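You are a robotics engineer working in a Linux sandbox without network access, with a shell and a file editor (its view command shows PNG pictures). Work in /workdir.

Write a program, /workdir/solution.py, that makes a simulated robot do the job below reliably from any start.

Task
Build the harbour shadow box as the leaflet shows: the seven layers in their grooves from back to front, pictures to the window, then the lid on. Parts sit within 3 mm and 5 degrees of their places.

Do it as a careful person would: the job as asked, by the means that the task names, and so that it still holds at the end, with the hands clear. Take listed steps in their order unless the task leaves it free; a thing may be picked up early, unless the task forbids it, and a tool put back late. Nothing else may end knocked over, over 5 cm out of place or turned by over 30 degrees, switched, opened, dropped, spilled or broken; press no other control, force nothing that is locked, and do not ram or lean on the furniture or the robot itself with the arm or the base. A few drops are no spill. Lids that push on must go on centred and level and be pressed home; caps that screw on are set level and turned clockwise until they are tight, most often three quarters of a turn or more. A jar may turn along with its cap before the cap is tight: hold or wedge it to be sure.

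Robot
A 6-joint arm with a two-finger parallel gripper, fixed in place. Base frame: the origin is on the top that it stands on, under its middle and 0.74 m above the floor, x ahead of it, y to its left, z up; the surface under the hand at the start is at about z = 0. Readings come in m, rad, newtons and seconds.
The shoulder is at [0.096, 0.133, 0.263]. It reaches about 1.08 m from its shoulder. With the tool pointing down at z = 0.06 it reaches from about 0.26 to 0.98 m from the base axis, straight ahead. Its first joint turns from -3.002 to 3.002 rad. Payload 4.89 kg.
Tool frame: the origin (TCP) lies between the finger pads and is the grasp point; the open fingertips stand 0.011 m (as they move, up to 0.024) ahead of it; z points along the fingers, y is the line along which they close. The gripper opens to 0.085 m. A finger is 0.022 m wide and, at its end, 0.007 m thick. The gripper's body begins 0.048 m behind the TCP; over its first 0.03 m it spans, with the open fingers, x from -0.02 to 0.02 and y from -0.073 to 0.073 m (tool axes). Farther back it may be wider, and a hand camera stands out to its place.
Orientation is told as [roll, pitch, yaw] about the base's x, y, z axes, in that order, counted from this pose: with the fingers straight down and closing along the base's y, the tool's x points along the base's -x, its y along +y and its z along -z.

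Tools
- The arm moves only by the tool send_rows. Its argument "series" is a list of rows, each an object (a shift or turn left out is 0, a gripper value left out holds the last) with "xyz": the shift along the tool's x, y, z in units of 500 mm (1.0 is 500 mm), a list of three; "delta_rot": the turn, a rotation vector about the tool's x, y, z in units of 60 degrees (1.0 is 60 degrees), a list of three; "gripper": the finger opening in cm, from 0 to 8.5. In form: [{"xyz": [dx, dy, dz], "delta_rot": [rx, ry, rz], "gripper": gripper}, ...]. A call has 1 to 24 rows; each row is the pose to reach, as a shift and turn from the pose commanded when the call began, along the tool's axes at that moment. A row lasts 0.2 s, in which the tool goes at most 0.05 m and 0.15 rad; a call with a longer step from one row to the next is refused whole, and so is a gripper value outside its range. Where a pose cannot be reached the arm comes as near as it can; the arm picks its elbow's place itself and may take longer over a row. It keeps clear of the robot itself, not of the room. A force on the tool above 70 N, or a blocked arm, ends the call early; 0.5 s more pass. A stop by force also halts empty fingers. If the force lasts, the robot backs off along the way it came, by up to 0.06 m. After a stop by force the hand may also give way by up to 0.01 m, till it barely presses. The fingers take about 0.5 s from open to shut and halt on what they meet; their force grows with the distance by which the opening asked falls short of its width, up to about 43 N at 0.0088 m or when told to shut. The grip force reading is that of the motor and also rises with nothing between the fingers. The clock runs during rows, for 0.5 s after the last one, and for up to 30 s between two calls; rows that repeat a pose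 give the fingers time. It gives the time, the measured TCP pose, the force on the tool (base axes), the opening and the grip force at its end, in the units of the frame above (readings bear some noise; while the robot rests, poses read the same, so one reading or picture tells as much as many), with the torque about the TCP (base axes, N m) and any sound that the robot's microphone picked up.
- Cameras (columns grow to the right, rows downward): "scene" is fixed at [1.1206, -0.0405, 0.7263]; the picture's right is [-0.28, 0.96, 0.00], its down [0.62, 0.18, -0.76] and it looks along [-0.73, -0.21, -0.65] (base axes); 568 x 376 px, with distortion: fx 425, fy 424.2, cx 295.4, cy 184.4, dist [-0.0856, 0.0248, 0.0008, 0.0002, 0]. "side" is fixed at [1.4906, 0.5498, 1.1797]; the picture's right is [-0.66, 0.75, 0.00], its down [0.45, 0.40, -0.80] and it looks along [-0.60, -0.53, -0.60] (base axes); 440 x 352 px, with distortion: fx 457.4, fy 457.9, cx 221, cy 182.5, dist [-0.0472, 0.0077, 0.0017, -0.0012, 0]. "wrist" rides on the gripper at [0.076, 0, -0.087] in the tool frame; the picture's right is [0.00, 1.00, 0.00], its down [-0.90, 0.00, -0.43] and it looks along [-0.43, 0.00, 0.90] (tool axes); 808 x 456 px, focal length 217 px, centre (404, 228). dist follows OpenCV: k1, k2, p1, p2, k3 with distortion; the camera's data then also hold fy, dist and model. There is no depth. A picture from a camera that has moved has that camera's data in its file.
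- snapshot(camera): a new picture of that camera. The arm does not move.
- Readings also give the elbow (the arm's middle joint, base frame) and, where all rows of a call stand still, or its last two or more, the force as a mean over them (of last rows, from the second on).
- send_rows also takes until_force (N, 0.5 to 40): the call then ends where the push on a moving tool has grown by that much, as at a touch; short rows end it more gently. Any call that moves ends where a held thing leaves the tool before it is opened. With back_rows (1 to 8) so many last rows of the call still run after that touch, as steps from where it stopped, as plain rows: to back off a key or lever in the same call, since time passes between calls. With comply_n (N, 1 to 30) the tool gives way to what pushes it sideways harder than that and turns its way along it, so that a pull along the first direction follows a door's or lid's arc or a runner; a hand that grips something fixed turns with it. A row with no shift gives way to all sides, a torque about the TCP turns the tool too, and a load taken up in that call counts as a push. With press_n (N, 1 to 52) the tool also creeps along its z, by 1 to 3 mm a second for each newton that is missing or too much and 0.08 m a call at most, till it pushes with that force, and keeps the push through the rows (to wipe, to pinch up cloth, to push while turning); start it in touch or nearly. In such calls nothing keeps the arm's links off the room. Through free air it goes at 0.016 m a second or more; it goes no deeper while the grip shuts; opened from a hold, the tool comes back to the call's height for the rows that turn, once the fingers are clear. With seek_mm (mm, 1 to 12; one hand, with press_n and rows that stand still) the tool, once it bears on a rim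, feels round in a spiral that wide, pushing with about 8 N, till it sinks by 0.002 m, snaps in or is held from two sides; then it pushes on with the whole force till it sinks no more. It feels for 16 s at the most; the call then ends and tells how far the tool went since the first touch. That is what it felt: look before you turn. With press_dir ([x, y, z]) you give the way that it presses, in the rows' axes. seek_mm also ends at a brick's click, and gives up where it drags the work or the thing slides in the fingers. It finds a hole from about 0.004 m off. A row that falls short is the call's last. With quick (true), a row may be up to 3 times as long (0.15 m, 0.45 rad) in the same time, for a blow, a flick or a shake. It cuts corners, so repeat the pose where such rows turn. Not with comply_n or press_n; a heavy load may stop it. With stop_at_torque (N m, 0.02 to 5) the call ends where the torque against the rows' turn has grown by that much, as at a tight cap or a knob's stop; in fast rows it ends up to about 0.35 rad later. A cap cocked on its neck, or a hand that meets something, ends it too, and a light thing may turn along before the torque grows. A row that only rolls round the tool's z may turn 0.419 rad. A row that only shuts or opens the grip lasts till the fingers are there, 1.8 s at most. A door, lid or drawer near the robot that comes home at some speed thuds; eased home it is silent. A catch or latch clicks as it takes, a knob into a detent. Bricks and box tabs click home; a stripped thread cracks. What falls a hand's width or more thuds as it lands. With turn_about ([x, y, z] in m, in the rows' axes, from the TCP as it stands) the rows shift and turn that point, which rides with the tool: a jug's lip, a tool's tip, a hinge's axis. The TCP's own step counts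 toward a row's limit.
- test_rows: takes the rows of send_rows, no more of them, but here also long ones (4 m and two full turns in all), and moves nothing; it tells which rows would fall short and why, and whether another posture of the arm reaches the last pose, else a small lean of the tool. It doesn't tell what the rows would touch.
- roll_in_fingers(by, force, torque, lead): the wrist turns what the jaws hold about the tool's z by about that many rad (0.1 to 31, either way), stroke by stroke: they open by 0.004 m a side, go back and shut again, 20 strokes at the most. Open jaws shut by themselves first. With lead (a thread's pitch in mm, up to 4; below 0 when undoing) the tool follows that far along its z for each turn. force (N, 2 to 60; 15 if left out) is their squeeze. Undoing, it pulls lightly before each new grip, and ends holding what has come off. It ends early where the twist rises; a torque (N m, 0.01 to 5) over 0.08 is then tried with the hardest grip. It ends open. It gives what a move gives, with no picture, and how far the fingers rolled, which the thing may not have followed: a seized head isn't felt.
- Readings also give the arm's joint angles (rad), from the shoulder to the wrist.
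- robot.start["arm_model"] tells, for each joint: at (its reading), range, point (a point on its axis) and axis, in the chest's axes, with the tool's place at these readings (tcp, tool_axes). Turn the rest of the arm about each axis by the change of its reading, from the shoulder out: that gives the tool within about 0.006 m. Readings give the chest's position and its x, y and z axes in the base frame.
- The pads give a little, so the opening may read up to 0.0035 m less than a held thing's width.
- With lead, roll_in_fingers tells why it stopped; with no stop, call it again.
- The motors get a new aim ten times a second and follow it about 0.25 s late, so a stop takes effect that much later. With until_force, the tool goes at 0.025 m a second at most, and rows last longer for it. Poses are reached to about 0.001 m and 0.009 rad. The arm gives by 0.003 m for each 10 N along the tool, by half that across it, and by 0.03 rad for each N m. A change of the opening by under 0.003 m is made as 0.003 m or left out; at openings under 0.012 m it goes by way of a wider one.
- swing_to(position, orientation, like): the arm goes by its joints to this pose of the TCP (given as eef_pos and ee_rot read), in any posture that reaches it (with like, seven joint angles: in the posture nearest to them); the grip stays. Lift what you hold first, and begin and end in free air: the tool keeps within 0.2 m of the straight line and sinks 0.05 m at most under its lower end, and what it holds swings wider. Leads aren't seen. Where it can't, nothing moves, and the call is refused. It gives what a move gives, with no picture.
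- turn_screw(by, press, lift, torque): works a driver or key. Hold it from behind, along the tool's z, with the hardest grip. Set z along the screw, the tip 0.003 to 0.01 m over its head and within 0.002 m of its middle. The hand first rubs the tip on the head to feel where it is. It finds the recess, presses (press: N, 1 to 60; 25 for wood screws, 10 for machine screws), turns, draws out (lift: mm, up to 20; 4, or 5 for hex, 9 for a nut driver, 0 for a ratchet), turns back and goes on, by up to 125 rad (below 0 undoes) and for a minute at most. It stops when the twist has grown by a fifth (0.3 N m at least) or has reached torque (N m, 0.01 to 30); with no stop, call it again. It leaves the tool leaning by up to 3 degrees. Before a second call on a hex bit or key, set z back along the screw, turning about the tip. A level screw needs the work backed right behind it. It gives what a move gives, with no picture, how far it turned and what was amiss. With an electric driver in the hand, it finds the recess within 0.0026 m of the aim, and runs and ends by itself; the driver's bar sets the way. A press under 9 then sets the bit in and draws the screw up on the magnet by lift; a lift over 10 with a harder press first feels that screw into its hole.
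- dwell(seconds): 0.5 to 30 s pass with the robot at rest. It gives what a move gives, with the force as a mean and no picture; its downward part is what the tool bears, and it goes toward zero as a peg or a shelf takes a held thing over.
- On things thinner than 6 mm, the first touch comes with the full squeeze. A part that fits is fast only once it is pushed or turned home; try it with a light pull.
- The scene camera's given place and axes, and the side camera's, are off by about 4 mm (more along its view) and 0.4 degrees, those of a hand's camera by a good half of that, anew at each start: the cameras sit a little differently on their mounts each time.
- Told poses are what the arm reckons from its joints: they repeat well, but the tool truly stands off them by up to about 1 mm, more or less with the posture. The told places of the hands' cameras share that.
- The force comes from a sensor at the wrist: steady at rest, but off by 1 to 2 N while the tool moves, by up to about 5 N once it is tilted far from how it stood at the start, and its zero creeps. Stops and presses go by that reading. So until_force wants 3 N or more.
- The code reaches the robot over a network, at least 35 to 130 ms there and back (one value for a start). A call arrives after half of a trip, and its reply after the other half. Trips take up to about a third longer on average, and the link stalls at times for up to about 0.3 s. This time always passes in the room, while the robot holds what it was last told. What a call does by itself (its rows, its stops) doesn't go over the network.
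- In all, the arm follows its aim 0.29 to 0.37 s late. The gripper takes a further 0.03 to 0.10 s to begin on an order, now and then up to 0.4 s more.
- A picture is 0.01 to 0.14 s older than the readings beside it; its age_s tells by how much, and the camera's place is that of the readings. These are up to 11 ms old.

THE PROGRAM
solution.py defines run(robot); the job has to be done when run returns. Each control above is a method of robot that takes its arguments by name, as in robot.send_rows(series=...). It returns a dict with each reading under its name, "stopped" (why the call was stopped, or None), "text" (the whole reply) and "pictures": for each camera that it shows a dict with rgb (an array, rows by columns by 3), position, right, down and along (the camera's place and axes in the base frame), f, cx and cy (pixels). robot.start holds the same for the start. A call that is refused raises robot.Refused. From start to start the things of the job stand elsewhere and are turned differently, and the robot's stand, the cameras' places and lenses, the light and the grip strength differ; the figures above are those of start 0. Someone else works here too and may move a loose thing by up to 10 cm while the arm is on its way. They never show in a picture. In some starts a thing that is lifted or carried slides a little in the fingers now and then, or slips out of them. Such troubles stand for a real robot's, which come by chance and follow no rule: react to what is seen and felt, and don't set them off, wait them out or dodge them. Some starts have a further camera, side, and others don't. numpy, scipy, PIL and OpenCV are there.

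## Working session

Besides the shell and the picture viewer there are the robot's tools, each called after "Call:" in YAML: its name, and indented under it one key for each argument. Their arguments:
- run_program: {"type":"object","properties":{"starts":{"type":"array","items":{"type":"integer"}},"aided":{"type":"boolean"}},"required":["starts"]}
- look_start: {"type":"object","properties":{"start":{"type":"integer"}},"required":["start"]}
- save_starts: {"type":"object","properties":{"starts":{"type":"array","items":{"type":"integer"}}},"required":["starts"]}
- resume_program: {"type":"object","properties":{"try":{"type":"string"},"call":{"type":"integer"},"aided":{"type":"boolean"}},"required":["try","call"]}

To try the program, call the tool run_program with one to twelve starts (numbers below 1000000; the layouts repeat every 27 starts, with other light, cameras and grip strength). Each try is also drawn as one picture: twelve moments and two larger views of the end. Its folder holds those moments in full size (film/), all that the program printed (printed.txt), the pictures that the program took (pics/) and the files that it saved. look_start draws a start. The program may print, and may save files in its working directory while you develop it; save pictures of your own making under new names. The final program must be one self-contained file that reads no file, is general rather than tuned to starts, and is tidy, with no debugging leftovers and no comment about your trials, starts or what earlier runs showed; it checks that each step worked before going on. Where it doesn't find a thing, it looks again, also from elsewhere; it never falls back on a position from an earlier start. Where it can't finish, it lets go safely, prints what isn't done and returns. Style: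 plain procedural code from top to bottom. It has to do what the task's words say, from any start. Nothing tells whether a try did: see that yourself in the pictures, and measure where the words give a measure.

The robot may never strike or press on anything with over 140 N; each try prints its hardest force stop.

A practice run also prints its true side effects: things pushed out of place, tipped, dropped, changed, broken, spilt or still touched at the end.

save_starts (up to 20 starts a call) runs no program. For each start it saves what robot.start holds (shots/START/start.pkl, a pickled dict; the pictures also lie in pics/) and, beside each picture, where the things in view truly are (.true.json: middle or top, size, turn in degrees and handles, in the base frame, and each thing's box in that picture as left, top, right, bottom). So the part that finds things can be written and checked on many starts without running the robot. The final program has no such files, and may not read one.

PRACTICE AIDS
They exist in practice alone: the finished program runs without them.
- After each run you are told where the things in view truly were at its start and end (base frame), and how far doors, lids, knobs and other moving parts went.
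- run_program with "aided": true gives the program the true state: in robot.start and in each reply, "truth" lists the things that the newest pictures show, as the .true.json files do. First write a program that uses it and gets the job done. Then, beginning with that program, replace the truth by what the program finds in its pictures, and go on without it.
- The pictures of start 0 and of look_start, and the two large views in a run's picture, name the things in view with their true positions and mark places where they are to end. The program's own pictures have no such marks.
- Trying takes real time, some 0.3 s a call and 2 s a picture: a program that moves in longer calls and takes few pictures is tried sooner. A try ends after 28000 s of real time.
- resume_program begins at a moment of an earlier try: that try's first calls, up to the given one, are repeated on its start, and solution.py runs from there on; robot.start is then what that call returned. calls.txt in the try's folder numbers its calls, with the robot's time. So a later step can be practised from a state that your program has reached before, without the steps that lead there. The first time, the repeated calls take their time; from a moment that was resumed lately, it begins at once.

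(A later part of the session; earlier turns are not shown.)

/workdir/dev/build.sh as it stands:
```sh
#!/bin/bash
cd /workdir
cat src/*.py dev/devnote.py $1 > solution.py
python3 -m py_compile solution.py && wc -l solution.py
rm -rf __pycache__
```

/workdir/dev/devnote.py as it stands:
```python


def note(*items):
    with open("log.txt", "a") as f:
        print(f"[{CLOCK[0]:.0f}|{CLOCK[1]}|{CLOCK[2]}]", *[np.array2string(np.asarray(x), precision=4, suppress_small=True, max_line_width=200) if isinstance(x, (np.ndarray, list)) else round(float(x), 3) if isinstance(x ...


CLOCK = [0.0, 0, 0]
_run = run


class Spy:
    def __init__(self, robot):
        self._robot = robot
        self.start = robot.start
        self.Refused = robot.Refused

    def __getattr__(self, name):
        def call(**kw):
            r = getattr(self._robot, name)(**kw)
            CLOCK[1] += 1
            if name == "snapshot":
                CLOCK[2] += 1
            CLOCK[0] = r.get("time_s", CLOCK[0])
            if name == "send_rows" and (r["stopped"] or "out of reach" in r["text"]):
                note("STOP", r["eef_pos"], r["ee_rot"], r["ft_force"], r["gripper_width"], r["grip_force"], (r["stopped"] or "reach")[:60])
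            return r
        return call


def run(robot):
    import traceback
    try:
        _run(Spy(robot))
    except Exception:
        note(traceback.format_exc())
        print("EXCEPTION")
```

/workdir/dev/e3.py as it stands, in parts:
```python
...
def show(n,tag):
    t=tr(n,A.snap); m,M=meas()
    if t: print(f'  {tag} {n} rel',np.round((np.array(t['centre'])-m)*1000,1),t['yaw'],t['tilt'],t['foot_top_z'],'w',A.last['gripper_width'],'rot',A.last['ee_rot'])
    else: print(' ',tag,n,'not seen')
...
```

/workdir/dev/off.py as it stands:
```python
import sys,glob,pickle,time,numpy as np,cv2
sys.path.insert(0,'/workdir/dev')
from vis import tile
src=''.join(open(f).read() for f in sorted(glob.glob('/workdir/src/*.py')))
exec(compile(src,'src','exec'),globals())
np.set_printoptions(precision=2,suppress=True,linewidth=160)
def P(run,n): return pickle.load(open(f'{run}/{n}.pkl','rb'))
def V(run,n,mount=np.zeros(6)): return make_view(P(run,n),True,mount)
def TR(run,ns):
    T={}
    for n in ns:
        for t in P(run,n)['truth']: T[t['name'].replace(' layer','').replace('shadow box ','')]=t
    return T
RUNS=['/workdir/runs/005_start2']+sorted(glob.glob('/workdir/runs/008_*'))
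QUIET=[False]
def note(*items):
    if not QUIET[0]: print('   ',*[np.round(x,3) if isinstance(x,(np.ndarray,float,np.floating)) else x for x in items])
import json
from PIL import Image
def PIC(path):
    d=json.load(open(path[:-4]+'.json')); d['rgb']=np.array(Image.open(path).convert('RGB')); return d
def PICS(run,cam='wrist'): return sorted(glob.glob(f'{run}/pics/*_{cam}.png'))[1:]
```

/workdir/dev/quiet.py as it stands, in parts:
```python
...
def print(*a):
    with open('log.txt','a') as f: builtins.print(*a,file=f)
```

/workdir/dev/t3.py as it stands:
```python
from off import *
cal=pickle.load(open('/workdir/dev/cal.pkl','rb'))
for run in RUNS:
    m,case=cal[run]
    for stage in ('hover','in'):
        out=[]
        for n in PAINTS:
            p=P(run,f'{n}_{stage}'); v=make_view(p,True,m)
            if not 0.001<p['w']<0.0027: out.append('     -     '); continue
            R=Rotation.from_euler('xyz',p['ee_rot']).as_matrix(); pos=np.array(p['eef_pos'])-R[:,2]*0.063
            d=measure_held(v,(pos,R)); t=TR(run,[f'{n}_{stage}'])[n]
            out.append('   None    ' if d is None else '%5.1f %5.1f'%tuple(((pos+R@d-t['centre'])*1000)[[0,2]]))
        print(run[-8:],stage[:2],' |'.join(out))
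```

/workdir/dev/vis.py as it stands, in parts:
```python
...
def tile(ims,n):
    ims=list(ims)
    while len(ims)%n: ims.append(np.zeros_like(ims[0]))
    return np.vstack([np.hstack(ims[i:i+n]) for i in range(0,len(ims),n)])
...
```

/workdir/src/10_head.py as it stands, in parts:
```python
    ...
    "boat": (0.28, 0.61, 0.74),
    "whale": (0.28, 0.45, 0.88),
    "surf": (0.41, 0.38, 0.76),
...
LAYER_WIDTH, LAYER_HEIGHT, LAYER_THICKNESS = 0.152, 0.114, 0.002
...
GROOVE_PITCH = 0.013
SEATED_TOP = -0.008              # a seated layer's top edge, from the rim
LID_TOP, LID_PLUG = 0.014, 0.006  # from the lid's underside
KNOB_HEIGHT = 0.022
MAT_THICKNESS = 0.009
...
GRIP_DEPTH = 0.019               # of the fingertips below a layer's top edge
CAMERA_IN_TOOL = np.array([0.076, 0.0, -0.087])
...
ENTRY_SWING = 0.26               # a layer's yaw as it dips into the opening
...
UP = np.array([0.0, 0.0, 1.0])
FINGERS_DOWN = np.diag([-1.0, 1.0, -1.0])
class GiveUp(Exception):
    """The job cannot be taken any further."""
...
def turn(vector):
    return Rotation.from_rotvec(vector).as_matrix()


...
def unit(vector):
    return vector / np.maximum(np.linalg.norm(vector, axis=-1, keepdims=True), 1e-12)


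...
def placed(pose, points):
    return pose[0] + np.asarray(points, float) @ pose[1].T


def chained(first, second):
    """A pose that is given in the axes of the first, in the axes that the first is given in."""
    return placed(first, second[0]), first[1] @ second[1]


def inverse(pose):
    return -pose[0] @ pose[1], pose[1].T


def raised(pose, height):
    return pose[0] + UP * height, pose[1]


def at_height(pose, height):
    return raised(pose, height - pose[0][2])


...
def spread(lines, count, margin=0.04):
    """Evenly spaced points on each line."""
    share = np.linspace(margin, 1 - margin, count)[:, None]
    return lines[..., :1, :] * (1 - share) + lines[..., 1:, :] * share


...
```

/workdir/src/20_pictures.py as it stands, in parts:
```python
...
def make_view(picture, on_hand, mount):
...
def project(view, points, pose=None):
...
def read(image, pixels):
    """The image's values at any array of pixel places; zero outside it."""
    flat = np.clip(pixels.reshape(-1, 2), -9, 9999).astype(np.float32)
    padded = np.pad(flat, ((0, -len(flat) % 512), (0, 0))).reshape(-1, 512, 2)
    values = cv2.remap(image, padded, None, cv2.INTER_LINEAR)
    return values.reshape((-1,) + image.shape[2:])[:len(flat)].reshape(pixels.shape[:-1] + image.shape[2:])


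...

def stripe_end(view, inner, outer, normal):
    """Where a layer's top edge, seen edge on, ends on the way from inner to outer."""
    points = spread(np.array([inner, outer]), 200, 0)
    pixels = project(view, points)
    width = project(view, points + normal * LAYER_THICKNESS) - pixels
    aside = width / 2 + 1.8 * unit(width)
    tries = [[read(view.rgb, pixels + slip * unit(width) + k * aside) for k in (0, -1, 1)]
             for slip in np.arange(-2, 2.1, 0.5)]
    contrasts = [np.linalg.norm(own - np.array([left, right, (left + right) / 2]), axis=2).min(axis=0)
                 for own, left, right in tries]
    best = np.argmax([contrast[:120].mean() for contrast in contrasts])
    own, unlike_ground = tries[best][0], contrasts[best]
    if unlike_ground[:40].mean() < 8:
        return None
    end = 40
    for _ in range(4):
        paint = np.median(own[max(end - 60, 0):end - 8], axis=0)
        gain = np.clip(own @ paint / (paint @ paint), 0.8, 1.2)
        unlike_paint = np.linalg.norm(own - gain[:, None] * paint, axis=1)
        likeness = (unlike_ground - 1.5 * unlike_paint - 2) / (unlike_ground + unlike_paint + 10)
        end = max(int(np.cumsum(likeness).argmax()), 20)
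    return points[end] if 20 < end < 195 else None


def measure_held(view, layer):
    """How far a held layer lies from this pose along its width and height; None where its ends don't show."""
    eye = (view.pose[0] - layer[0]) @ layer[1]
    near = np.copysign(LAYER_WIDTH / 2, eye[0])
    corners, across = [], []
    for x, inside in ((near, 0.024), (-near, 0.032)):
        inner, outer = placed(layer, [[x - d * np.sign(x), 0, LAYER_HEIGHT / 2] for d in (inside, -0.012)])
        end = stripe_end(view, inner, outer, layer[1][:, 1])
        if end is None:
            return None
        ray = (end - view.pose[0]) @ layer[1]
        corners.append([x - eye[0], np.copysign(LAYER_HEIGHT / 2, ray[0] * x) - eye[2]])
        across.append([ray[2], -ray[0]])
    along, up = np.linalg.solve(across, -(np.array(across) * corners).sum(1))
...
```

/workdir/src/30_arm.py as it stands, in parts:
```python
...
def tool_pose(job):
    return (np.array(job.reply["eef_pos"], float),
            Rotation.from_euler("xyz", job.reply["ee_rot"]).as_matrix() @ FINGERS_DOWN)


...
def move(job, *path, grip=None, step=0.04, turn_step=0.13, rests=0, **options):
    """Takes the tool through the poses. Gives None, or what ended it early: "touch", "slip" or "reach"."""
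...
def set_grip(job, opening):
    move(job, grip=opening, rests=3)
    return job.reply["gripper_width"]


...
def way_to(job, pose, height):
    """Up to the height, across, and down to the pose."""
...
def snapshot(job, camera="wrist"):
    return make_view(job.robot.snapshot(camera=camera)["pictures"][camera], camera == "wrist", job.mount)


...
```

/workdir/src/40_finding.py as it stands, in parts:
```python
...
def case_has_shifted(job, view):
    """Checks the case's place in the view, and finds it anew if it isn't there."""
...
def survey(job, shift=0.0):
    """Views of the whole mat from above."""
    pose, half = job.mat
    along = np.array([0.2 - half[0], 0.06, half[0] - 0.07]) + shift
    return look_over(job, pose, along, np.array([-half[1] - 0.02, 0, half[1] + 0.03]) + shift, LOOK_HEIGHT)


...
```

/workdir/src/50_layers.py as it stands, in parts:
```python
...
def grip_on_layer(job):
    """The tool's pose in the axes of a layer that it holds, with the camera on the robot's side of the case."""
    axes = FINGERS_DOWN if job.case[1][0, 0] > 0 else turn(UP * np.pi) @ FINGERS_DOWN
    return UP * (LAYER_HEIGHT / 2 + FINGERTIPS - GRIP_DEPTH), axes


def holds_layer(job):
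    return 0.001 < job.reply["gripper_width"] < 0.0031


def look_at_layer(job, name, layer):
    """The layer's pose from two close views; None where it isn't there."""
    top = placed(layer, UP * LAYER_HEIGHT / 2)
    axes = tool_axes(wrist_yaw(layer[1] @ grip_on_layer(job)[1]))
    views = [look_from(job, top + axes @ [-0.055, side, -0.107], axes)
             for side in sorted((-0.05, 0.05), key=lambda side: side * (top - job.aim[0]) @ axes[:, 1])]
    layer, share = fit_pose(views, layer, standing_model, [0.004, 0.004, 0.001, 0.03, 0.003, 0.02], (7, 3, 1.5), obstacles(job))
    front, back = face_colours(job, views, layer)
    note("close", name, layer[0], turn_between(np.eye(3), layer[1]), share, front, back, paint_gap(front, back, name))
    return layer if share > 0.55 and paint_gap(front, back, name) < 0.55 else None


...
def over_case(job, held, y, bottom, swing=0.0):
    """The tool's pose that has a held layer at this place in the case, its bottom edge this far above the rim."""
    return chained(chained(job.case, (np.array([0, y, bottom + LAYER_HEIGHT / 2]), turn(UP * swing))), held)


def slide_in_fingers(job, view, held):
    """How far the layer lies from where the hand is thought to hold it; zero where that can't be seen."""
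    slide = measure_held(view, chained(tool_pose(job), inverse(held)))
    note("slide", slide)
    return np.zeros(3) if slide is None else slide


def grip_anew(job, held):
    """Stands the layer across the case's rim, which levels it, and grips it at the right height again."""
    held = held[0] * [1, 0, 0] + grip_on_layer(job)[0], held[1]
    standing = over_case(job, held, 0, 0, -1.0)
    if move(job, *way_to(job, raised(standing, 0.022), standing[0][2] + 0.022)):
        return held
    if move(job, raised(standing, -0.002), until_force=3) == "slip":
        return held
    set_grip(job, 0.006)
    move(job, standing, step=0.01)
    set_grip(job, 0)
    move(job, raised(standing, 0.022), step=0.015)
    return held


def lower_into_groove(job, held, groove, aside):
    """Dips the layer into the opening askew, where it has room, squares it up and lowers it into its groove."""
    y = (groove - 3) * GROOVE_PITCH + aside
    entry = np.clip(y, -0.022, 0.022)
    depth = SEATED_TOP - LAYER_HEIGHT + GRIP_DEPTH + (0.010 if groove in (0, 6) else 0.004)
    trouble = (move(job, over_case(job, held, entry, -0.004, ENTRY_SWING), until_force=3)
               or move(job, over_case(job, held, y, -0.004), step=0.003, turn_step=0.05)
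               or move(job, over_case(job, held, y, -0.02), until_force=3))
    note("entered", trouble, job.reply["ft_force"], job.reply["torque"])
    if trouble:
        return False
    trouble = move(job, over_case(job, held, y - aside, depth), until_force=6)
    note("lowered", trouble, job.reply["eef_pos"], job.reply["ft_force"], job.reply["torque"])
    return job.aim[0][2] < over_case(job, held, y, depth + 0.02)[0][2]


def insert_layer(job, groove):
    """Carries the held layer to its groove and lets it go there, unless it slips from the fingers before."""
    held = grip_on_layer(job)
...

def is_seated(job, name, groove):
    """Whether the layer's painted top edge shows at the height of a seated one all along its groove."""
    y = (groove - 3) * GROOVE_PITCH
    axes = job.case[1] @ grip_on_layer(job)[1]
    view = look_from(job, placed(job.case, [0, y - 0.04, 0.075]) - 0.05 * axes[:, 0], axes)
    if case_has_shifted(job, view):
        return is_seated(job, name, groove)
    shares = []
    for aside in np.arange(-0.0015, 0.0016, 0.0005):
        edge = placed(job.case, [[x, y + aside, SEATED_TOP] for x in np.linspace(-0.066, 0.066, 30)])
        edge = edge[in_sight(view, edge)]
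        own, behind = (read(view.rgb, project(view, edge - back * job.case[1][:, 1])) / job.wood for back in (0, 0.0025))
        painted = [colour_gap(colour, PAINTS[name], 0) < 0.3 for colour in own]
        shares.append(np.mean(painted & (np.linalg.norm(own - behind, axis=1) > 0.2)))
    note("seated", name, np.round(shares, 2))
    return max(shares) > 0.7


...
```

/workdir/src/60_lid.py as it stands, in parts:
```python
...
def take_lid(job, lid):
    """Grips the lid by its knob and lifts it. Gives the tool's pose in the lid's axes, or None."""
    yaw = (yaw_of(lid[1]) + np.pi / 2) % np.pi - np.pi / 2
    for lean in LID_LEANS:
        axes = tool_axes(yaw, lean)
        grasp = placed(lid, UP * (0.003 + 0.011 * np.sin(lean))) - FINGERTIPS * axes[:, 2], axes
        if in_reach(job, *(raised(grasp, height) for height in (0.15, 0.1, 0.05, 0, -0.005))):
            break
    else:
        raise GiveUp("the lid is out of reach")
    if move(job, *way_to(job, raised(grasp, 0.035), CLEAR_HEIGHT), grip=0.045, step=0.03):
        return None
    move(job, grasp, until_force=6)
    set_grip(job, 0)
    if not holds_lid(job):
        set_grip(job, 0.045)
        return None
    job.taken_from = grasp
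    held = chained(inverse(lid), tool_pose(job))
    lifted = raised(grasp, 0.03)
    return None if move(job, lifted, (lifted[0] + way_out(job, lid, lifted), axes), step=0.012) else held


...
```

```bash
cd /workdir && cut -c1-190 runs/010_start103/log.txt | sed -n '/close boat/,$p'; echo; cut -c1-190 runs/010_start110/log.txt | sed -n '/close sun/,$p' | grep -v -E "entered None|lowered None"
```

```text
[170|99|33] close boat [ 0.2548 -0.251   0.0657] [ 0.0282  0.0004 -0.0011] 0.917 [0.2625 0.6027 0.7417] None 0.201
[180|105|34] slide [ 0.0007  0.     -0.0011]
[180|105|34] case check [ 0.2573 -0.274   0.0001] 1.0
[186|108|34] entered None [ 0.  -0.1 -0.4] [0.04 0.01 0.  ]
[190|109|34] lowered None [ 0.48   -0.2043  0.1658] [ 0.3 -0.4 -0.3] [-0.02  0.02  0.03]
[193|112|35] case check [ 0.1861 -0.517  -0.0002] 0.952
[193|112|35] seated boat [1.   1.   1.   0.69 0.14 0.   0.  ]
[213|130|44] standing [ 0.2546 -0.3141  0.0646] -0.0 0.89 [0.4227 0.4158 0.829 ] [0.5302 0.5358 0.6682]
[213|130|44] standing [ 0.7049 -0.1306  0.0662] 0.005 0.877 [0.3772 0.6054 1.0937] [0.5175 0.5321 0.5376]
[213|130|44] standing [ 0.7045 -0.2916  0.065 ] -0.003 0.803 [0.3314 0.6769 0.5922] [0.5264 0.6025 0.5766]
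[213|130|44] standing [ 0.4765 -0.133   0.0596] 0.0 0.586 None [0.44   0.6505 0.7333]
[213|130|44] standing [ 0.7744 -0.2104  0.0648] 1.571 0.573 None None
[213|130|44] [[0.55 0.21 0.79]
 [0.22 0.51 0.65]
 [0.75 0.82 0.23]
 [0.85 0.8  0.59]
 [0.86 0.86 0.86]]
[222|134|46] close whale [ 0.7045 -0.1306  0.0658] [ 0.0281 -0.001  -0.0012] 0.868 [0.2754 0.4568 0.8596] None 0.179
[232|140|47] slide [ 0.0027  0.     -0.0038]
[232|140|47] case check [ 0.3199 -0.5089  0.    ] 1.0
[238|142|47] STOP [ 0.4797 -0.2044  0.2678] [-0.002  0.002 -1.002] [ 0.2 -0.1  1. ] 0.002 26.3 stopped in row 1: the force on the tool changed by as much a
[246|148|48] slide [0.0021 0.     0.0002]
[246|148|48] case check [ 0.0825 -0.1635  0.    ] 1.0
[252|151|48] STOP [ 0.478  -0.1912  0.2579] [-0.004  0.     0.   ] [ 0.4  0.1 -0.6] 0.002 25.9 stopped in row 1: the force on the tool changed by as much a
[252|151|48] entered touch [ 0.4  0.1 -0.6] [-0.02 -0.06 -0.01]
[256|153|48] STOP [ 0.4782 -0.2025  0.2642] [ 0.     0.005 -1.004] [-0.1  0.   0.4] 0.002 25.7 stopped in row 1: the force on the tool changed by as much a
[265|159|49] slide [-0.0004  0.     -0.002 ]
[265|159|49] case check [-0.1323 -0.2011  0.0001] 1.0
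[270|162|49] STOP [ 0.4783 -0.1898  0.2601] [ 0.    -0.004 -0.004] [ 0.3  0.2 -0.6] 0.002 26.0 stopped in row 1: the force on the tool changed by as much a
[270|162|49] entered touch [ 0.3  0.2 -0.6] [-0.03 -0.06  0.  ]
[275|164|49] STOP [ 0.4776 -0.2022  0.2652] [ 0.     0.002 -0.993] [0.4 0.1 0.6] 0.002 25.9 stopped in row 1: the force on the tool changed by as much a
[284|170|50] slide [-0.0018  0.      0.0003]
[284|170|50] case check [-0.155  -0.0396  0.    ] 1.0
[289|173|50] STOP [ 0.4785 -0.1919  0.2556] [-0.004 -0.005 -0.004] [ 0.1  0.4 -0.1] 0.002 26.0 stopped in row 1: the force on the tool changed by as much a
[289|173|50] entered touch [ 0.1  0.4 -0.1] [-0.06  0.02 -0.01]
[294|175|50] STOP [ 0.4784 -0.203   0.265 ] [-0.002  0.007 -1.002] [0.  0.1 0.8] 0.002 26.2 stopped in row 1: the force on the tool changed by as much a
[303|181|51] slide [-0.0017  0.     -0.0007]
[303|181|51] case check [-0.1044 -0.3406  0.    ] 1.0
[308|184|51] STOP [ 0.4779 -0.1907  0.2574] [-0.005 -0.005 -0.002] [ 0.   0.  -0.6] 0.002 25.9 stopped in row 1: the force on the tool changed by as much a
[308|184|51] entered touch [ 0.   0.  -0.6] [ 0.    0.01 -0.01]
[313|186|51] STOP [ 0.704  -0.1316  0.1455] [ 0.002  0.002 -0.002] [0.1 0.  0.5] 0.002 26.0 stopped in row 1: the force on the tool changed by as much a

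[70|40|20] close sun [ 0.2045 -0.3767  0.0666] [0.0262 0.0029 0.0017] 0.861 [0.6111 0.6426 0.5176] None 0.243
[79|46|21] slide [ 0.0001  0.     -0.0011]
[79|46|21] case check [-0.007  -0.4032  0.0001] 0.967
[91|53|22] case check [-0.0108 -0.1504 -0.    ] 0.973
[91|53|22] seated sun [1.   1.   1.   1.   1.   0.63 0.5 ]
[94|57|24] close cloud [ 0.6548 -0.2117  0.0684] [ 0.0397  0.0001 -0.0017] 0.91 [0.7542 0.8708 1.0564] None 0.229
[104|63|25] slide [ 0.0003  0.     -0.0022]
[104|63|25] case check [-0.0461 -0.2021 -0.    ] 1.0
[115|70|26] case check [-0.0846 -0.0872 -0.0003] 0.986
[115|70|26] seated cloud [1.   1.   1.   1.   1.   0.97 0.4 ]
[119|74|28] close cliff [ 0.6548 -0.3719  0.0658] [ 0.0244 -0.0052 -0.0001] 0.861 [0.4392 0.5073 0.6443] None 0.223
[128|80|29] slide [ 0.0007  0.     -0.0077]
[128|80|29] case check [-0.1681 -0.0848  0.0001] 1.0
[133|82|29] STOP [ 0.4299 -0.2042  0.2661] [-0.002  0.    -1.   ] [ 0.2 -0.3  1.1] 0.002 30.2 stopped in row 1: the force on the tool changed by as much a
[142|88|30] slide [-0.001   0.     -0.0068]
[142|88|30] case check [ 0.0418 -0.199   0.0001] 0.992
[153|95|31] case check [-0.1454 -0.1539  0.    ] 0.873
[153|95|31] seated cliff [0.6 1.  1.  1.  1.  0.7 0.9]
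[157|99|33] close boat [ 0.2048 -0.2519  0.0654] [0.0232 0.     0.0002] 0.903 [0.263  0.5948 0.7352] [0.4466 0.5182 0.5724] 0.139
[166|105|34] slide [0.0005 0.     0.0001]
[166|105|34] case check [-0.0151 -0.2082  0.    ] 1.0
[178|112|35] case check [ 0.2392 -0.0046  0.    ] 0.921
[178|112|35] seated boat [1.  1.  1.  0.4 0.2 0.  0. ]
[182|116|37] close whale [ 0.6549 -0.1317  0.0657] [ 0.0272 -0.0027  0.0007] 0.882 [0.2543 0.4258 0.7997] None 0.2
[191|122|38] slide [ 0.001   0.     -0.0014]
[191|122|38] case check [ 0.0018 -0.1985  0.    ] 1.0
[203|129|39] case check [ 0.1464 -0.1522  0.    ] 0.942
[203|129|39] seated whale [1.   1.   1.   1.   0.7  0.03 0.03]
[207|133|41] close surf [ 0.205  -0.3148  0.0658] [0.0259 0.     0.001 ] 0.903 [0.3886 0.3906 0.7677] None 0.211
[216|139|42] slide [ 0.0008  0.     -0.001 ]
[216|139|42] case check [ 0.2304 -0.0606  0.0001] 1.0
[228|146|43] case check [ 0.1565 -0.5047  0.0002] 1.0
[228|146|43] seated surf [1.   1.   1.   1.   0.97 0.2  0.17]
[232|150|45] close kelp [ 0.6548 -0.292   0.0662] [ 0.0255  0.0025 -0.0006] 0.84 [0.2791 0.5527 0.4881] None 0.226
[241|156|46] slide [ 0.0006  0.     -0.0017]
[241|156|46] case check [ 0.0148 -0.0969  0.0001] 0.963
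[252|163|47] case check [-0.0085 -0.1901  0.0002] 1.0
[252|163|47] seated kelp [0.47 0.9  1.   1.   1.   0.8  0.  ]
[256|167|49] lid close [ 0.2054 -0.1502  0.0218] [-0.0152  0.005   0.0008] 1.0
[262|172|49] way out [0.05 0.12 0.  ]
[269|175|50] lid in hand [ 0.3297 -0.1803  1.8033] [-0.0002 -0.0002 -0.0027] 0.962
[272|177|50] STOP [ 0.4405 -0.2054  0.1828] [0.016 0.435 0.01 ] [ 0.2  0.7 -0.1] 0.024 36.6 stopped in row 1: the force on the tool changed by as much a
[272|177|50] lid down [-0.0461 -0.0245 -2.5184] [ 0.2  0.7 -0.1] [-0.05 -0.03  0.  ]
[276|182|52] lid close [ 0.4298 -0.2056  0.1522] [ 0.0036  0.0085 -0.0013] 0.986
[276|182|52] lid misses [[ 0.1267 -0.1331 -0.1157  0.1093]
 [ 0.477   0.4995 -0.5002 -0.4777]
 [-1.3608 -2.8621 -2.4669 -0.9656]]
[279|186|54] lid close [ 0.4302 -0.2057  0.1525] [ 0.0075  0.0117 -0.001 ] 1.0
[284|190|54] way out [0. 0. 0.]
[287|193|55] lid in hand [0.583  0.6669 0.3862] [-0.      0.0007  0.0006] 0.962
[289|195|55] STOP [ 0.4401 -0.2044  0.182 ] [-0.007  0.428 -0.006] [-0.1  0.4  0. ] 0.024 37.1 stopped in row 1: the force on the tool changed by as much a
[289|195|55] lid down [-0.1138 -0.1223 -2.2434] [-0.1  0.4  0. ] [-0.06 -0.1   0.02]
[294|200|57] lid close [ 0.4296 -0.2049  0.1527] [ 0.008   0.0022 -0.0021] 0.978
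[294|200|57] lid misses [[ 0.3264 -0.327  -0.2214  0.2209]
 [-0.2099 -0.0445  0.0409  0.2063]
 [-1.6869 -2.0834 -1.1942 -0.7976]]
```

```bash
cd /workdir && grep -E "calibrated|window" runs/010_start110/log.txt | cut -c1-200; python3 - <<'E'
def sub(f,a,b):
    s=open('/workdir/src/'+f).read(); assert a in s,(f,a); open('/workdir/src/'+f,'w').write(s.replace(a,b))
sub('10_head.py','LID_TOP, LID_PLUG = 0.014, 0.006','LID_TOP, LID_PLUG = 0.012, 0.006')
sub('10_head.py','KNOB_HEIGHT = 0.022','KNOB_HEIGHT = 0.024')
sub('60_lid.py','(0.003 + 0.011 * np.sin(lean))','(0.004 + 0.011 * np.sin(lean))')
sub('10_head.py','"whale": (0.28, 0.45, 0.88)','"whale": (0.28, 0.46, 0.86)')
E
sed -i 's/^def run(robot):$/def run(robot):/' dev/devnote.py
cat > dev/x1.py <<'E'


def _run(robot):
    job = SimpleNamespace(robot=robot, reply=robot.start, mount=np.zeros(6), searches=0)
    job.aim = tool_pose(job)
    job.case = np.array([0.4297, -0.2051, 0.1462]), np.eye(3)
    def tru(tag):
        T = {t["name"]: t for t in robot.snapshot(camera="wrist")["truth"]}
        t = T["boat layer"]; c = T["shadow box case"]
        note(tag, "rel", (np.array(t["centre"]) - tool_pose(job)[0]) * 1000, t["yaw"], t["tilt"], t["foot_top_z"], "case", c["centre"], c["yaw"])
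    held = grip_on_layer(job)
    for dx, dy in ((0.002, 0), (-0.002, 0), (0.003, 0), (-0.003, 0), (0, 0.002), (0, -0.003), (0.004, 0)):
        h = held[0] + [dx, dy, 0], held[1]
        hover = over_case(job, h, 0, 0.018, ENTRY_SWING)
        move(job, hover, rests=1)
        note("== dx", dx, dy)
        a = move(job, over_case(job, h, 0, -0.004, ENTRY_SWING), until_force=3)
        b = a or move(job, over_case(job, h, 0, -0.004), step=0.003, turn_step=0.05)
        note("square", a, b, job.reply["ft_force"], job.reply["torque"])
        if not b:
            c = move(job, over_case(job, h, 0, -0.06), until_force=7)
            note("down", c, job.reply["eef_pos"], job.reply["ft_force"], job.reply["torque"])
            tru("in")
        move(job, at_height(job.aim, hover[0][2]), step=0.015)
        tru("out")
        grip_anew(job, held)
        move(job, over_case(job, held, 0, 0.018, 0.0), rests=1)
        tru("anew")
E
dev/build.sh dev/x1.py
```

```text
[27|18|9] calibrated [-0.9449  1.3262  2.8634  0.6391  0.2246  0.8539] [ 0.4299 -0.2051  0.1461] -0.001 0.969
[47|36|18] window 0.601 mat [ 0.43  -0.245  0.009] [0.325 0.155]
1005 solution.py
```

Call:
resume_program:
  try: "010_start110"
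  call: 104
  aided: true

```text
start 110: the program ran to its end; ended at 302 s after 96 calls; force stops 0; side effects: shadow boat is still touched; picture: runs/011_start110/film.png
truly, at the start (base frame, m): sun layer middle [0.205, -0.376, 0.066], turned -180.0 degrees; cloud layer middle [0.655, -0.211, 0.066], turned -180.0 degrees; cliff layer middle [0.655, -0.371, 0.066], turned -180.0 degrees; boat layer middle [0.205, -0.251, 0.066], turned -180.0 degrees; whale layer middle [0.655, -0.131, 0.066], turned 180.0 degrees; surf layer middle [0.205, -0.314, 0.066], turned -180.0 degrees; kelp layer middle [0.655, -0.291, 0.066], turned -180.0 degrees; shadow box lid middle [0.205, -0.15, 0.027], turned -180.0 degrees; shadow box case middle [0.43, -0.205, 0.078], turned -180.0 degrees; shadow box project board middle [0.43, -0.245, 0.013], turned -180.0 degrees
truly, at the end (base frame, m): sun layer middle [0.431, -0.244, 0.082], turned 180.0 degrees; cloud layer middle [0.431, -0.231, 0.082], turned 180.0 degrees; cliff layer middle [0.431, -0.218, 0.082], turned 180.0 degrees; boat layer middle [0.427, -0.205, 0.223], turned 180.0 degrees; whale layer middle [0.655, -0.131, 0.066], turned 180.0 degrees; surf layer middle [0.205, -0.314, 0.066], turned 180.0 degrees; kelp layer middle [0.655, -0.292, 0.066], turned 180.0 degrees; shadow box lid middle [0.205, -0.15, 0.027], turned 180.0 degrees; shadow box case middle [0.43, -0.205, 0.078], turned 180.0 degrees; shadow box project board middle [0.43, -0.245, 0.013], turned 180.0 degrees; shadow box leaflet middle [0.446, -0.527, 0.133], turned 180.0 degrees
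```

```bash
cd /workdir && cut -c1-200 runs/011_start110/log.txt | sed 's/stopped in row.*//'
```

```text
[167|1|0] == dx 0.002 0
[171|3|0] square None None [-2.2  0.3 -0.7] [0.15 0.3  0.06]
[174|4|0] down None [ 0.431  -0.2053  0.2061] [-4.9 -0.3  2.3] [0.11 0.07 0.01]
[174|5|1] in rel [  0.    0.3 -61.1] -180.0 90 [0.088 0.202] case [ 0.43  -0.205  0.078] -180.0
[176|7|2] out rel [ -0.5  -0.4 -61.4] -180.0 90 [0.164 0.28 ] case [ 0.431 -0.205  0.078] 180.0
[180|9|2] STOP [ 0.4297 -0.2053  0.2658] [ 0.003 -0.005 -1.002] [ 0.3 -0.8  0.4] 0.002 29.9 
[187|15|3] anew rel [ -0.7   0.  -61. ] 180.0 90 [0.165 0.279] case [ 0.431 -0.205  0.078] 180.0
[189|16|3] == dx -0.002 0
[191|17|3] STOP [ 0.4281 -0.2056  0.2628] [-0.001  0.002  0.263] [ 0.2 -0.6  0.4] 0.002 29.2 
[191|17|3] square touch touch [ 0.2 -0.6  0.4] [ 0.09 -0.08  0.03]
[192|19|4] out rel [ -1.   -0.4 -61.6] -165.0 90 [0.165 0.279] case [ 0.431 -0.205  0.078] 180.0
[196|21|4] STOP [ 0.4292 -0.2048  0.2653] [ 0.002  0.004 -1.004] [ 0.  -1.   0.9] 0.002 30.3 
[204|27|5] anew rel [ -1.8   0.1 -61.5] -180.0 90 [0.165 0.28 ] case [ 0.431 -0.205  0.078] 180.0
[206|28|5] == dx 0.003 0
[209|30|5] square None None [-0.4 -1.   0.3] [ 0.12 -0.06 -0.01]
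[212|31|5] down None [ 0.4327 -0.2053  0.2052] [ 0.2 -0.8  0. ] [0.11 0.02 0.  ]
[212|32|6] in rel [ -1.7   0.3 -61.2] -180.0 90 [0.087 0.201] case [ 0.431 -0.205  0.078] 180.0
[214|34|7] out rel [ -2.    0.2 -61.2] -180.0 90 [0.165 0.28 ] case [ 0.431 -0.205  0.078] 180.0
[218|36|7] STOP [ 0.4298 -0.2055  0.2656] [-0.004  0.002 -0.995] [ 0.2 -0.7  0.6] 0.002 29.5 
[226|42|8] anew rel [ -2.   -0.2 -61.7] 180.0 90 [0.164 0.278] case [ 0.431 -0.205  0.078] 180.0
[228|43|8] == dx -0.003 0
[229|44|8] STOP [ 0.4268 -0.2056  0.2652] [0.    0.    0.253] [ 0.3 -0.9  0.9] 0.002 29.9 
[229|44|8] square touch touch [ 0.3 -0.9  0.9] [ 0.08  0.13 -0.01]
[230|46|9] out rel [ -1.7  -0.7 -61.1] -166.0 90 [0.165 0.28 ] case [ 0.431 -0.205  0.078] 180.0
[235|48|9] STOP [ 0.4296 -0.2049  0.2652] [ 0.    -0.002 -0.991] [ 0.3 -0.9  0.3] 0.002 30.1 
[243|54|10] anew rel [ -3.2   0.5 -61.4] 180.0 90 [0.165 0.279] case [ 0.431 -0.205  0.078] 180.0
[244|55|10] == dx 0 0.002
[246|56|10] STOP [ 0.4292 -0.2034  0.2642] [ 0.    -0.004  0.257] [ 1.1 -0.2 -0.2] 0.002 30.1 
[246|56|10] square touch touch [ 1.1 -0.2 -0.2] [ 0.05 -0.1   0.02]
[247|58|11] out rel [ -3.   -0.7 -61.5] -165.0 90 [0.165 0.28 ] case [ 0.431 -0.205  0.078] 180.0
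[252|60|11] STOP [ 0.4293 -0.2052  0.265 ] [ 0.     0.    -1.003] [ 0.5 -0.9  0.6] 0.002 30.0 
[260|66|12] anew rel [ -2.7   0.5 -60.9] 180.0 90 [0.165 0.279] case [ 0.431 -0.205  0.078] 180.0
[261|67|12] == dx 0 -0.003
[265|69|12] square None None [ 4.  -1.8 -0.1] [-0.14 -0.4   0.11]
[266|70|12] STOP [ 0.4305 -0.2088  0.257 ] [-0.005 -0.009  0.   ] [ 2.7 -0.9  0.2] 0.002 30.7 
[266|70|12] down touch [ 0.4305 -0.2088  0.257 ] [ 2.7 -0.9  0.2] [ 0.08 -0.25  0.  ]
[266|71|13] in rel [ -1.5  -0.2 -61. ] 180.0 90 [0.138 0.254] case [ 0.43  -0.205  0.078] 180.0
[267|73|14] out rel [ -2.5   0.  -61. ] 180.0 90 [0.164 0.28 ] case [ 0.43  -0.205  0.078] 180.0
[272|75|14] STOP [ 0.4299 -0.205   0.2652] [-0.002  0.009 -1.   ] [-0.1 -0.7  1.4] 0.002 30.1 
[279|81|15] anew rel [ -2.4  -0.6 -60.7] 180.0 90 [0.165 0.28 ] case [ 0.43  -0.205  0.078] 180.0
[281|82|15] == dx 0.004 0
[284|84|15] square None None [-1.2  0.1 -0.2] [0.09 0.17 0.01]
[287|85|15] down None [ 0.433  -0.205   0.2054] [-0.9 -0.6  0.7] [ 0.03  0.05 -0.01]
[287|86|16] in rel [ -2.    0.  -60.4] -180.0 90 [0.087 0.202] case [ 0.43  -0.205  0.078] 180.0
[289|88|17] out rel [ -2.5   0.  -61.5] -180.0 90 [0.165 0.28 ] case [ 0.43  -0.205  0.078] 180.0
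[294|90|17] STOP [ 0.4296 -0.205   0.2652] [-0.003 -0.007 -0.996] [ 0.1 -0.6  1. ] 0.002 29.8 
[301|96|18] anew rel [ -2.7   0.4 -60.6] 180.0 90 [0.165 0.28 ] case [ 0.43  -0.205  0.078] 180.0
```

```bash
cd /workdir/dev && cat >> off.py <<'E'
import re
def MOUNT(run):
    for l in open(run+'/log.txt'):
        if 'calibrated' in l: r=np.array([float(x) for x in re.findall(r'\[([^\]]*)\]',l)[1].split()])/1000
    return r
def SNAP(run,k,m=None):
    ps=[p for p in sorted(glob.glob(run+'/pics/*.png')) if not p.split('/')[-1].startswith('000')]
    p=ps[k-1]; return make_view(PIC(p),'wrist' in p,MOUNT(run) if m is None else m)
def TOOL(v):
    cam=np.array([[0,-.9,-.43],[1,0,0],[0,-.43,.9]]); cam/=np.linalg.norm(cam,axis=0)
    R=v.told[1]@cam.T; return v.told[0]-R@CAMERA_IN_TOOL,R
E
cat > t9.py <<'E'
from off import *
ims=[]
for run,ks in (('/workdir/runs/010_start103',(34,47,48,49,50,51)),('/workdir/runs/010_start110',(25,29,30,38))):
    for k in ks:
        v=SNAP(run,k); layer=chained(TOOL(v),inverse((UP*.062,FINGERS_DOWN)))
        print(k,measure_held(v,layer)*1000)
        px=project(v,placed(layer,[[x,0,.057] for x in (-.076,.044,.076)]))
        u=int(px[2,0]); u0=int(px[0,0]); r0=int(px[0,1]); r2=int(px[2,1])
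        im=np.vstack([v.rgb[r0-24:r0+30,u0-15:u0+15],v.rgb[r2-45:r2+15,u-15:u+15]])[:,:,::-1].astype(np.uint8)
        im=cv2.resize(im,None,fx=5,fy=5,interpolation=cv2.INTER_CUBIC)
        for uu,w in px:
            y=int((w-r0+24+.5)*5 if w<200 else (w-r2+45+54+.5)*5); cv2.line(im,(0,y),(20,y),(0,0,255))
        ims.append(im)
cv2.imwrite('/workdir/v/a.png',tile(ims,10))
E
python3 t9.py
```

```text
34 [ 0.3   0.   -1.09]
47 [ 1.95  0.   -3.92]
48 [ 1.49  0.   -0.06]
49 [ 1.54  0.   -1.73]
50 [0.29 0.   0.52]
51 [ 0.29  0.   -0.67]
25 [ 0.43  0.   -2.28]
29 [ 0.72  0.   -7.29]
30 [-0.83  0.   -6.76]
38 [ 0.82  0.   -1.  ]
```

View /workdir/v/a.png

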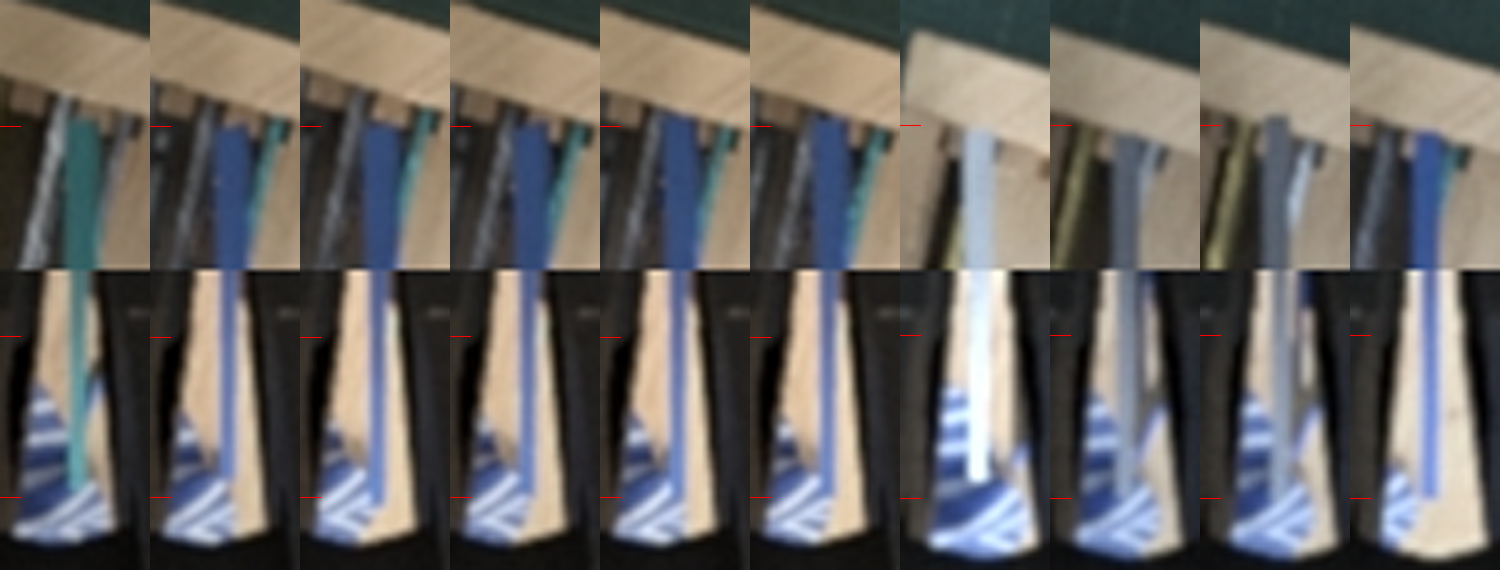

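```bash
cd /workdir && python3 - <<'E'
s=open('src/20_pictures.py').read()
i=s.index('def stripe_end(')
s=s[:i]+'''def stripe_end(view, inner, outer, normal):
    """Where a layer's top edge, seen edge on, ends on the way from inner to outer."""
    points = spread(np.array([inner, outer]), 200, 0)
    pixels = project(view, points)
    width = project(view, points + normal * LAYER_THICKNESS) - pixels
    aside = width / 2 + 1.8 * unit(width)
    tries = [[read(view.rgb, pixels + slip * unit(width) + k * aside) for k in (0, -1, 1)]
             for slip in np.arange(-2, 2.1, 0.5)]
    contrasts = [np.minimum(*np.linalg.norm(own - np.array(sides), axis=2))[:110].mean() for own, *sides in tries]
    if max(contrasts) < 8:
        return None
    own = tries[np.argmax(contrasts)][0]
    end = 40
    for _ in range(5):
        paint = np.median(own[max(end - 60, 0):end - 8], axis=0)
        gain = np.clip(own @ paint / (paint @ paint), 0.88, 1.15)
        unlike = np.linalg.norm(own - gain[:, None] * paint, axis=1) / (8 + 0.06 * np.linalg.norm(paint))
        end = max(int(np.cumsum(np.maximum(1 - unlike, -1)).argmax()), 20)
    return points[end] if 20 < end < 195 else None


def measure_held(view, layer):
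    """How far a held layer lies from this pose along its width and height; None where its ends don't show."""
    eye = placed(inverse(layer), view.pose[0])
    near = np.copysign(LAYER_WIDTH / 2, eye[0])
    corners, across = [], []
    for x, inside in ((near, 0.024), (-near, 0.032)):
        inner, outer = placed(layer, [[x - d * np.sign(x), 0, LAYER_HEIGHT / 2] for d in (inside, -0.012)])
        end = stripe_end(view, inner, outer, layer[1][:, 1])
        if end is None:
            return None
        ray = (end - view.pose[0]) @ layer[1]
        corners.append([x - eye[0], LAYER_HEIGHT / 2 - eye[2]])
        across.append([ray[2], -ray[0]])
    along, up = np.linalg.solve(across, -(np.array(across) * corners).sum(1))
    return np.array([along, 0, up])
'''
open('src/20_pictures.py','w').write(s)
E
cd dev; sed -i "s/('hover','in')/('hover','up')/" t3.py; python3 t3.py; python3 t9.py
```

```text
5_start2 ho  -4.4   3.1 |  0.3   1.5 |  0.3   1.3 |  0.6   1.1 |  0.9  -0.0 |  0.5   0.3 |  0.3  -0.0
5_start2 up  -0.0   1.0 | -0.4   1.6 |   None     | -0.2   1.2 |  0.4   0.0 |  0.1   0.5 |   None    
8_start1 ho  -5.3   2.7 |     -      | -0.1  -0.5 | -0.1   0.1 |  0.0  -0.8 | -0.6  -0.6 |  0.1   0.4
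8_start1 up  -1.8   0.9 |     -      |  0.8  -0.4 | -0.2  -0.3 |  0.1  -0.1 | -0.2   0.5 |  0.4  -0.1
_start13 ho      -      |  0.2  -0.4 |  0.2  -4.8 | -0.0  -0.3 | -0.6  -1.0 | -0.6  -0.3 |  0.2   0.1
_start13 up      -      | -0.1   0.1 | -3.4   1.9 |  0.2  -0.8 | -3.0   1.1 | -3.3   2.5 | -3.2   1.9
_start21 ho  -0.8  -0.1 |  0.8  -0.7 |  0.2  -0.3 |  0.5  -0.3 |  0.1  -1.5 |  0.3  -0.7 |  0.5  -0.7
_start21 up  -0.0  -0.3 |  0.0  -1.1 |  0.6   0.2 |  0.9  -1.0 |  0.6  -0.9 |  1.0  -0.5 |  0.5 -14.6
8_start3 ho  -0.2  -0.3 | -0.8   0.5 | -0.6   2.6 | -0.4  -0.4 |  0.4  -0.0 | -0.3  -0.1 | 14.6 -10.0
8_start3 up  -0.9   3.2 | -0.9   0.9 |  0.2   0.1 | -0.1   0.2 |  0.4  -0.1 |  0.2  -0.3 | -0.1  -0.2
_start34 ho      -      |  0.4   0.4 |  0.1   0.3 |  0.2  -0.2 |  0.5  -1.2 |     -      |  0.6   0.3
_start34 up   1.7  -0.6 |  0.6   0.3 |  0.0   0.8 |  2.3  -2.0 | -0.2  -0.7 |     -      |  0.7 -18.4
_start42 ho   0.0   0.6 |  0.3   0.1 |  0.1   0.6 |  0.3   0.8 |  0.2  -0.3 |  0.2   0.5 |  0.7   0.2
_start42 up    None     |  0.7   0.4 |  0.8   0.4 |  1.1  -0.2 |  1.1  -1.0 |  1.2   0.5 |  0.8   0.1
8_start5 ho  -0.9  -0.3 | -0.1  -8.9 | -0.5   0.4 |  0.2  -0.7 | -0.2  -0.5 | -0.1   0.0 | -0.3  -0.4
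8_start5 up  -2.0   0.2 | -0.5  -0.4 |   None     |  0.5   0.7 |  0.1  -1.0 |  0.3  -0.5 | -0.1  -0.1
8_start7 ho  -6.7   4.5 | -0.8   0.3 |  0.4   0.2 |     -      | -0.2  -0.1 | -0.1   0.5 |  0.6   0.8
8_start7 up  -1.4   1.5 | -0.7   0.8 | -0.2   5.0 |     -      | -0.2   0.2 |  0.3   0.8 |  0.2 -17.7
34 [-0.05  0.   -0.61]
47 [ 0.52  0.   -2.89]
48 [0.11 0.   0.5 ]
49 [ 0.31  0.   -0.71]
50 [-0.42  0.    0.69]
51 [-0.25  0.   -0.21]
25 [ 0.23  0.   -2.58]
29 [ 0.82  0.   -1.27]
30 [-0.23  0.    6.  ]
38 [ 1.01  0.   -0.97]
```

```bash
cd /workdir && python3 - <<'E'
def sub(f,a,b):
    s=open('/workdir/src/'+f).read(); assert a in s,(f,a); open('/workdir/src/'+f,'w').write(s.replace(a,b))
s=open('src/50_layers.py').read()
i=s.index('def slide_in_fingers'); j=s.index('def is_seated')
s=s[:i]+'''def slide_in_fingers(job, view, held):
    """How far the layer lies from where the hand is thought to hold it, checked against two more backgrounds."""
    slides = [measure_held(view, chained(tool_pose(job), inverse(held)))]
    if slides[0] is not None and abs(slides[0][0]) < 0.0015 and abs(slides[0][2]) < 0.003:
        return np.zeros(3)
    position, axes = job.aim
    for swing in (0.55, -1.0):
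        if move(job, (position, turn(UP * swing) @ axes), rests=1):
            break
        slides.append(measure_held(snapshot(job), chained(tool_pose(job), inverse(held))))
    note("slides", *slides)
    return np.median([np.zeros(3) if slide is None else slide for slide in slides], axis=0)


def grip_anew(job, held):
    """Stands the layer across the case's rim, which levels it, and grips it at the right height again."""
    standing = over_case(job, held, 0, 0, -1.0)
    if move(job, *way_to(job, raised(standing, 0.022), standing[0][2] + 0.022), step=0.02):
        return
    if move(job, raised(standing, -0.003), until_force=5) == "slip":
        return
    set_grip(job, 0.006)
    move(job, at_height(job.aim, standing[0][2]), step=0.01)
    set_grip(job, 0)


def lower_into_groove(job, held, groove):
    """Dips the layer into the opening askew, where it has room, squares it up and lowers it into its groove."""
    y = (groove - 3) * GROOVE_PITCH
    entry = np.clip(y, -0.02, 0.02)
    release = over_case(job, held, y, SEATED_TOP - LAYER_HEIGHT + GRIP_DEPTH + (0.010 if groove in (0, 6) else 0.004))
    trouble = (move(job, over_case(job, held, entry, 0.018, ENTRY_SWING))
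               or move(job, over_case(job, held, entry, -0.0035, ENTRY_SWING), until_force=3.5)
               or move(job, over_case(job, held, y, -0.0035), step=0.003, turn_step=0.05)
               or move(job, release, until_force=8))
    note("lowered", trouble, job.reply["eef_pos"], job.reply["ft_force"], job.reply["torque"])
    return job.aim[0][2] < release[0][2] + 0.015


def insert_layer(job, groove):
    """Carries the held layer to its groove and lets it go there, unless it slips from the fingers before."""
    held = grip_on_layer(job)
    entry = np.clip((groove - 3) * GROOVE_PITCH, -0.02, 0.02)
    for attempt, aside in enumerate(((0, 0), (0, 0), (0.0015, 0.001), (-0.0015, -0.001), (0, 0))):
        if attempt and holds_layer(job):
            grip_anew(job, held)
        hover = over_case(job, held, entry, 0.018, ENTRY_SWING)
        if not holds_layer(job) or move(job, *way_to(job, hover, hover[0][2]), step=0.035, rests=1) == "slip":
            return
        view = snapshot(job)
        slide = slide_in_fingers(job, view, held)
        if not holds_layer(job):
            return
        if case_has_shifted(job, view) or abs(slide[2]) > 0.003 and not attempt:
            continue
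        held = held[0] - slide * [1, 0, 0], held[1]
        if lower_into_groove(job, (held[0] + [*aside, 0], held[1]), groove):
            set_grip(job, 0.012)
            return
    raise GiveUp("a layer would not go into its groove")


'''+s[j:]
s=s.replace('sorted((-0.05, 0.05), key','sorted((-0.06, 0.06), key')
s=s.replace('''    top = placed(layer, UP * LAYER_HEIGHT / 2)
''','''    top = placed(layer, UP * LAYER_HEIGHT / 2)
    set_grip(job, 0.025) if job.reply["gripper_width"] < 0.02 else None
''') if False else s
open('src/50_layers.py','w').write(s)
sub('40_finding.py','half[1] + 0.03]','half[1] + 0.06]')
sub('60_lid.py','until_force=6)\n    note("lid down"','until_force=10)\n    note("lid down"')
E
dev/build.sh
cat > dev/rep.py <<'E'
import sys,re,glob
for d in sorted(glob.glob(f'/workdir/runs/{sys.argv[1]}_*')):
    print('==',d.split('/')[-1],open(d+'/printed.txt').read().strip()[-90:]); n=0; last=''
    for l in open(d+'/log.txt'):
        if ' close ' in l and 'lid' not in l: last=l.split()[2]
        if 'lid close' in l: last='lid'
        bad='left the tool' in l or 'slides' in l or 'anew' in l or 'Error' in l or 'lowered touch' in l or ('STOP' in l and 'reach' in l) or l.startswith('  File') or 'RECOVER' in l
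        m=re.search(r'seated \w+ \[(.*)\]',l)
        if m and max(map(float,m[1].split()))<0.9: bad=True
        m=re.search(r'lid down \[(.*?)\]',l)
        if m and abs(float(m[1].split()[2]))>2: bad=True
        if bad:
            n+=1
            if n<int(sys.argv[2]) : print('  ',last,re.sub(r'stopped in row (\d+): the held thing left the tool.*',r'SLIP row \1',l.strip())[:170])
E
```

```text
974 solution.py
```

Call:
run_program:
  starts: [111,112,113,114,115,116,117,118,119,120,121,122]

```text
start 111: the simulator could not run this start; take another

start 112: the simulator could not run this start; take another

start 113: the simulator could not run this start; take another

start 114: the simulator could not run this start; take another

start 115: the simulator could not run this start; take another

start 116: the simulator could not run this start; take another

start 117: the simulator could not run this start; take another

start 118: the simulator could not run this start; take another

start 119: the program did not end by itself; ended at 49 s after 36 calls; force stops 0; side effects: none; picture: runs/012_start119/film.png
truly, at the start (base frame, m): sun layer middle [0.255, -0.376, 0.066], turned -180.0 degrees; cloud layer middle [0.705, -0.211, 0.066], turned -180.0 degrees; cliff layer middle [0.705, -0.371, 0.066], turned -180.0 degrees; boat layer middle [0.255, -0.251, 0.066], turned -180.0 degrees; whale layer middle [0.705, -0.131, 0.066], turned 180.0 degrees; surf layer middle [0.255, -0.314, 0.066], turned -180.0 degrees; kelp layer middle [0.705, -0.291, 0.066], turned -180.0 degrees; shadow box lid middle [0.255, -0.15, 0.027], turned -180.0 degrees; shadow box leaflet middle [0.493, -0.52, 0.133], turned -178.0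 degrees; shadow box case middle [0.48, -0.205, 0.078], turned -180.0 degrees
truly, at the end (base frame, m): sun layer middle [0.255, -0.376, 0.066], turned -180.0 degrees; cloud layer middle [0.705, -0.211, 0.066], turned -180.0 degrees; cliff layer middle [0.705, -0.371, 0.066], turned -180.0 degrees; boat layer middle [0.255, -0.251, 0.066], turned -180.0 degrees; whale layer middle [0.705, -0.131, 0.066], turned 180.0 degrees; surf layer middle [0.255, -0.314, 0.066], turned -180.0 degrees; kelp layer middle [0.705, -0.291, 0.066], turned -180.0 degrees; shadow box lid middle [0.255, -0.15, 0.027], turned -180.0 degrees; shadow box case middle [0.48, -0.205, 0.078], turned -180.0 degrees

start 120: the simulator could not run this start; take another

start 121: the simulator could not run this start; take another

start 122: the simulator could not run this start; take another
```

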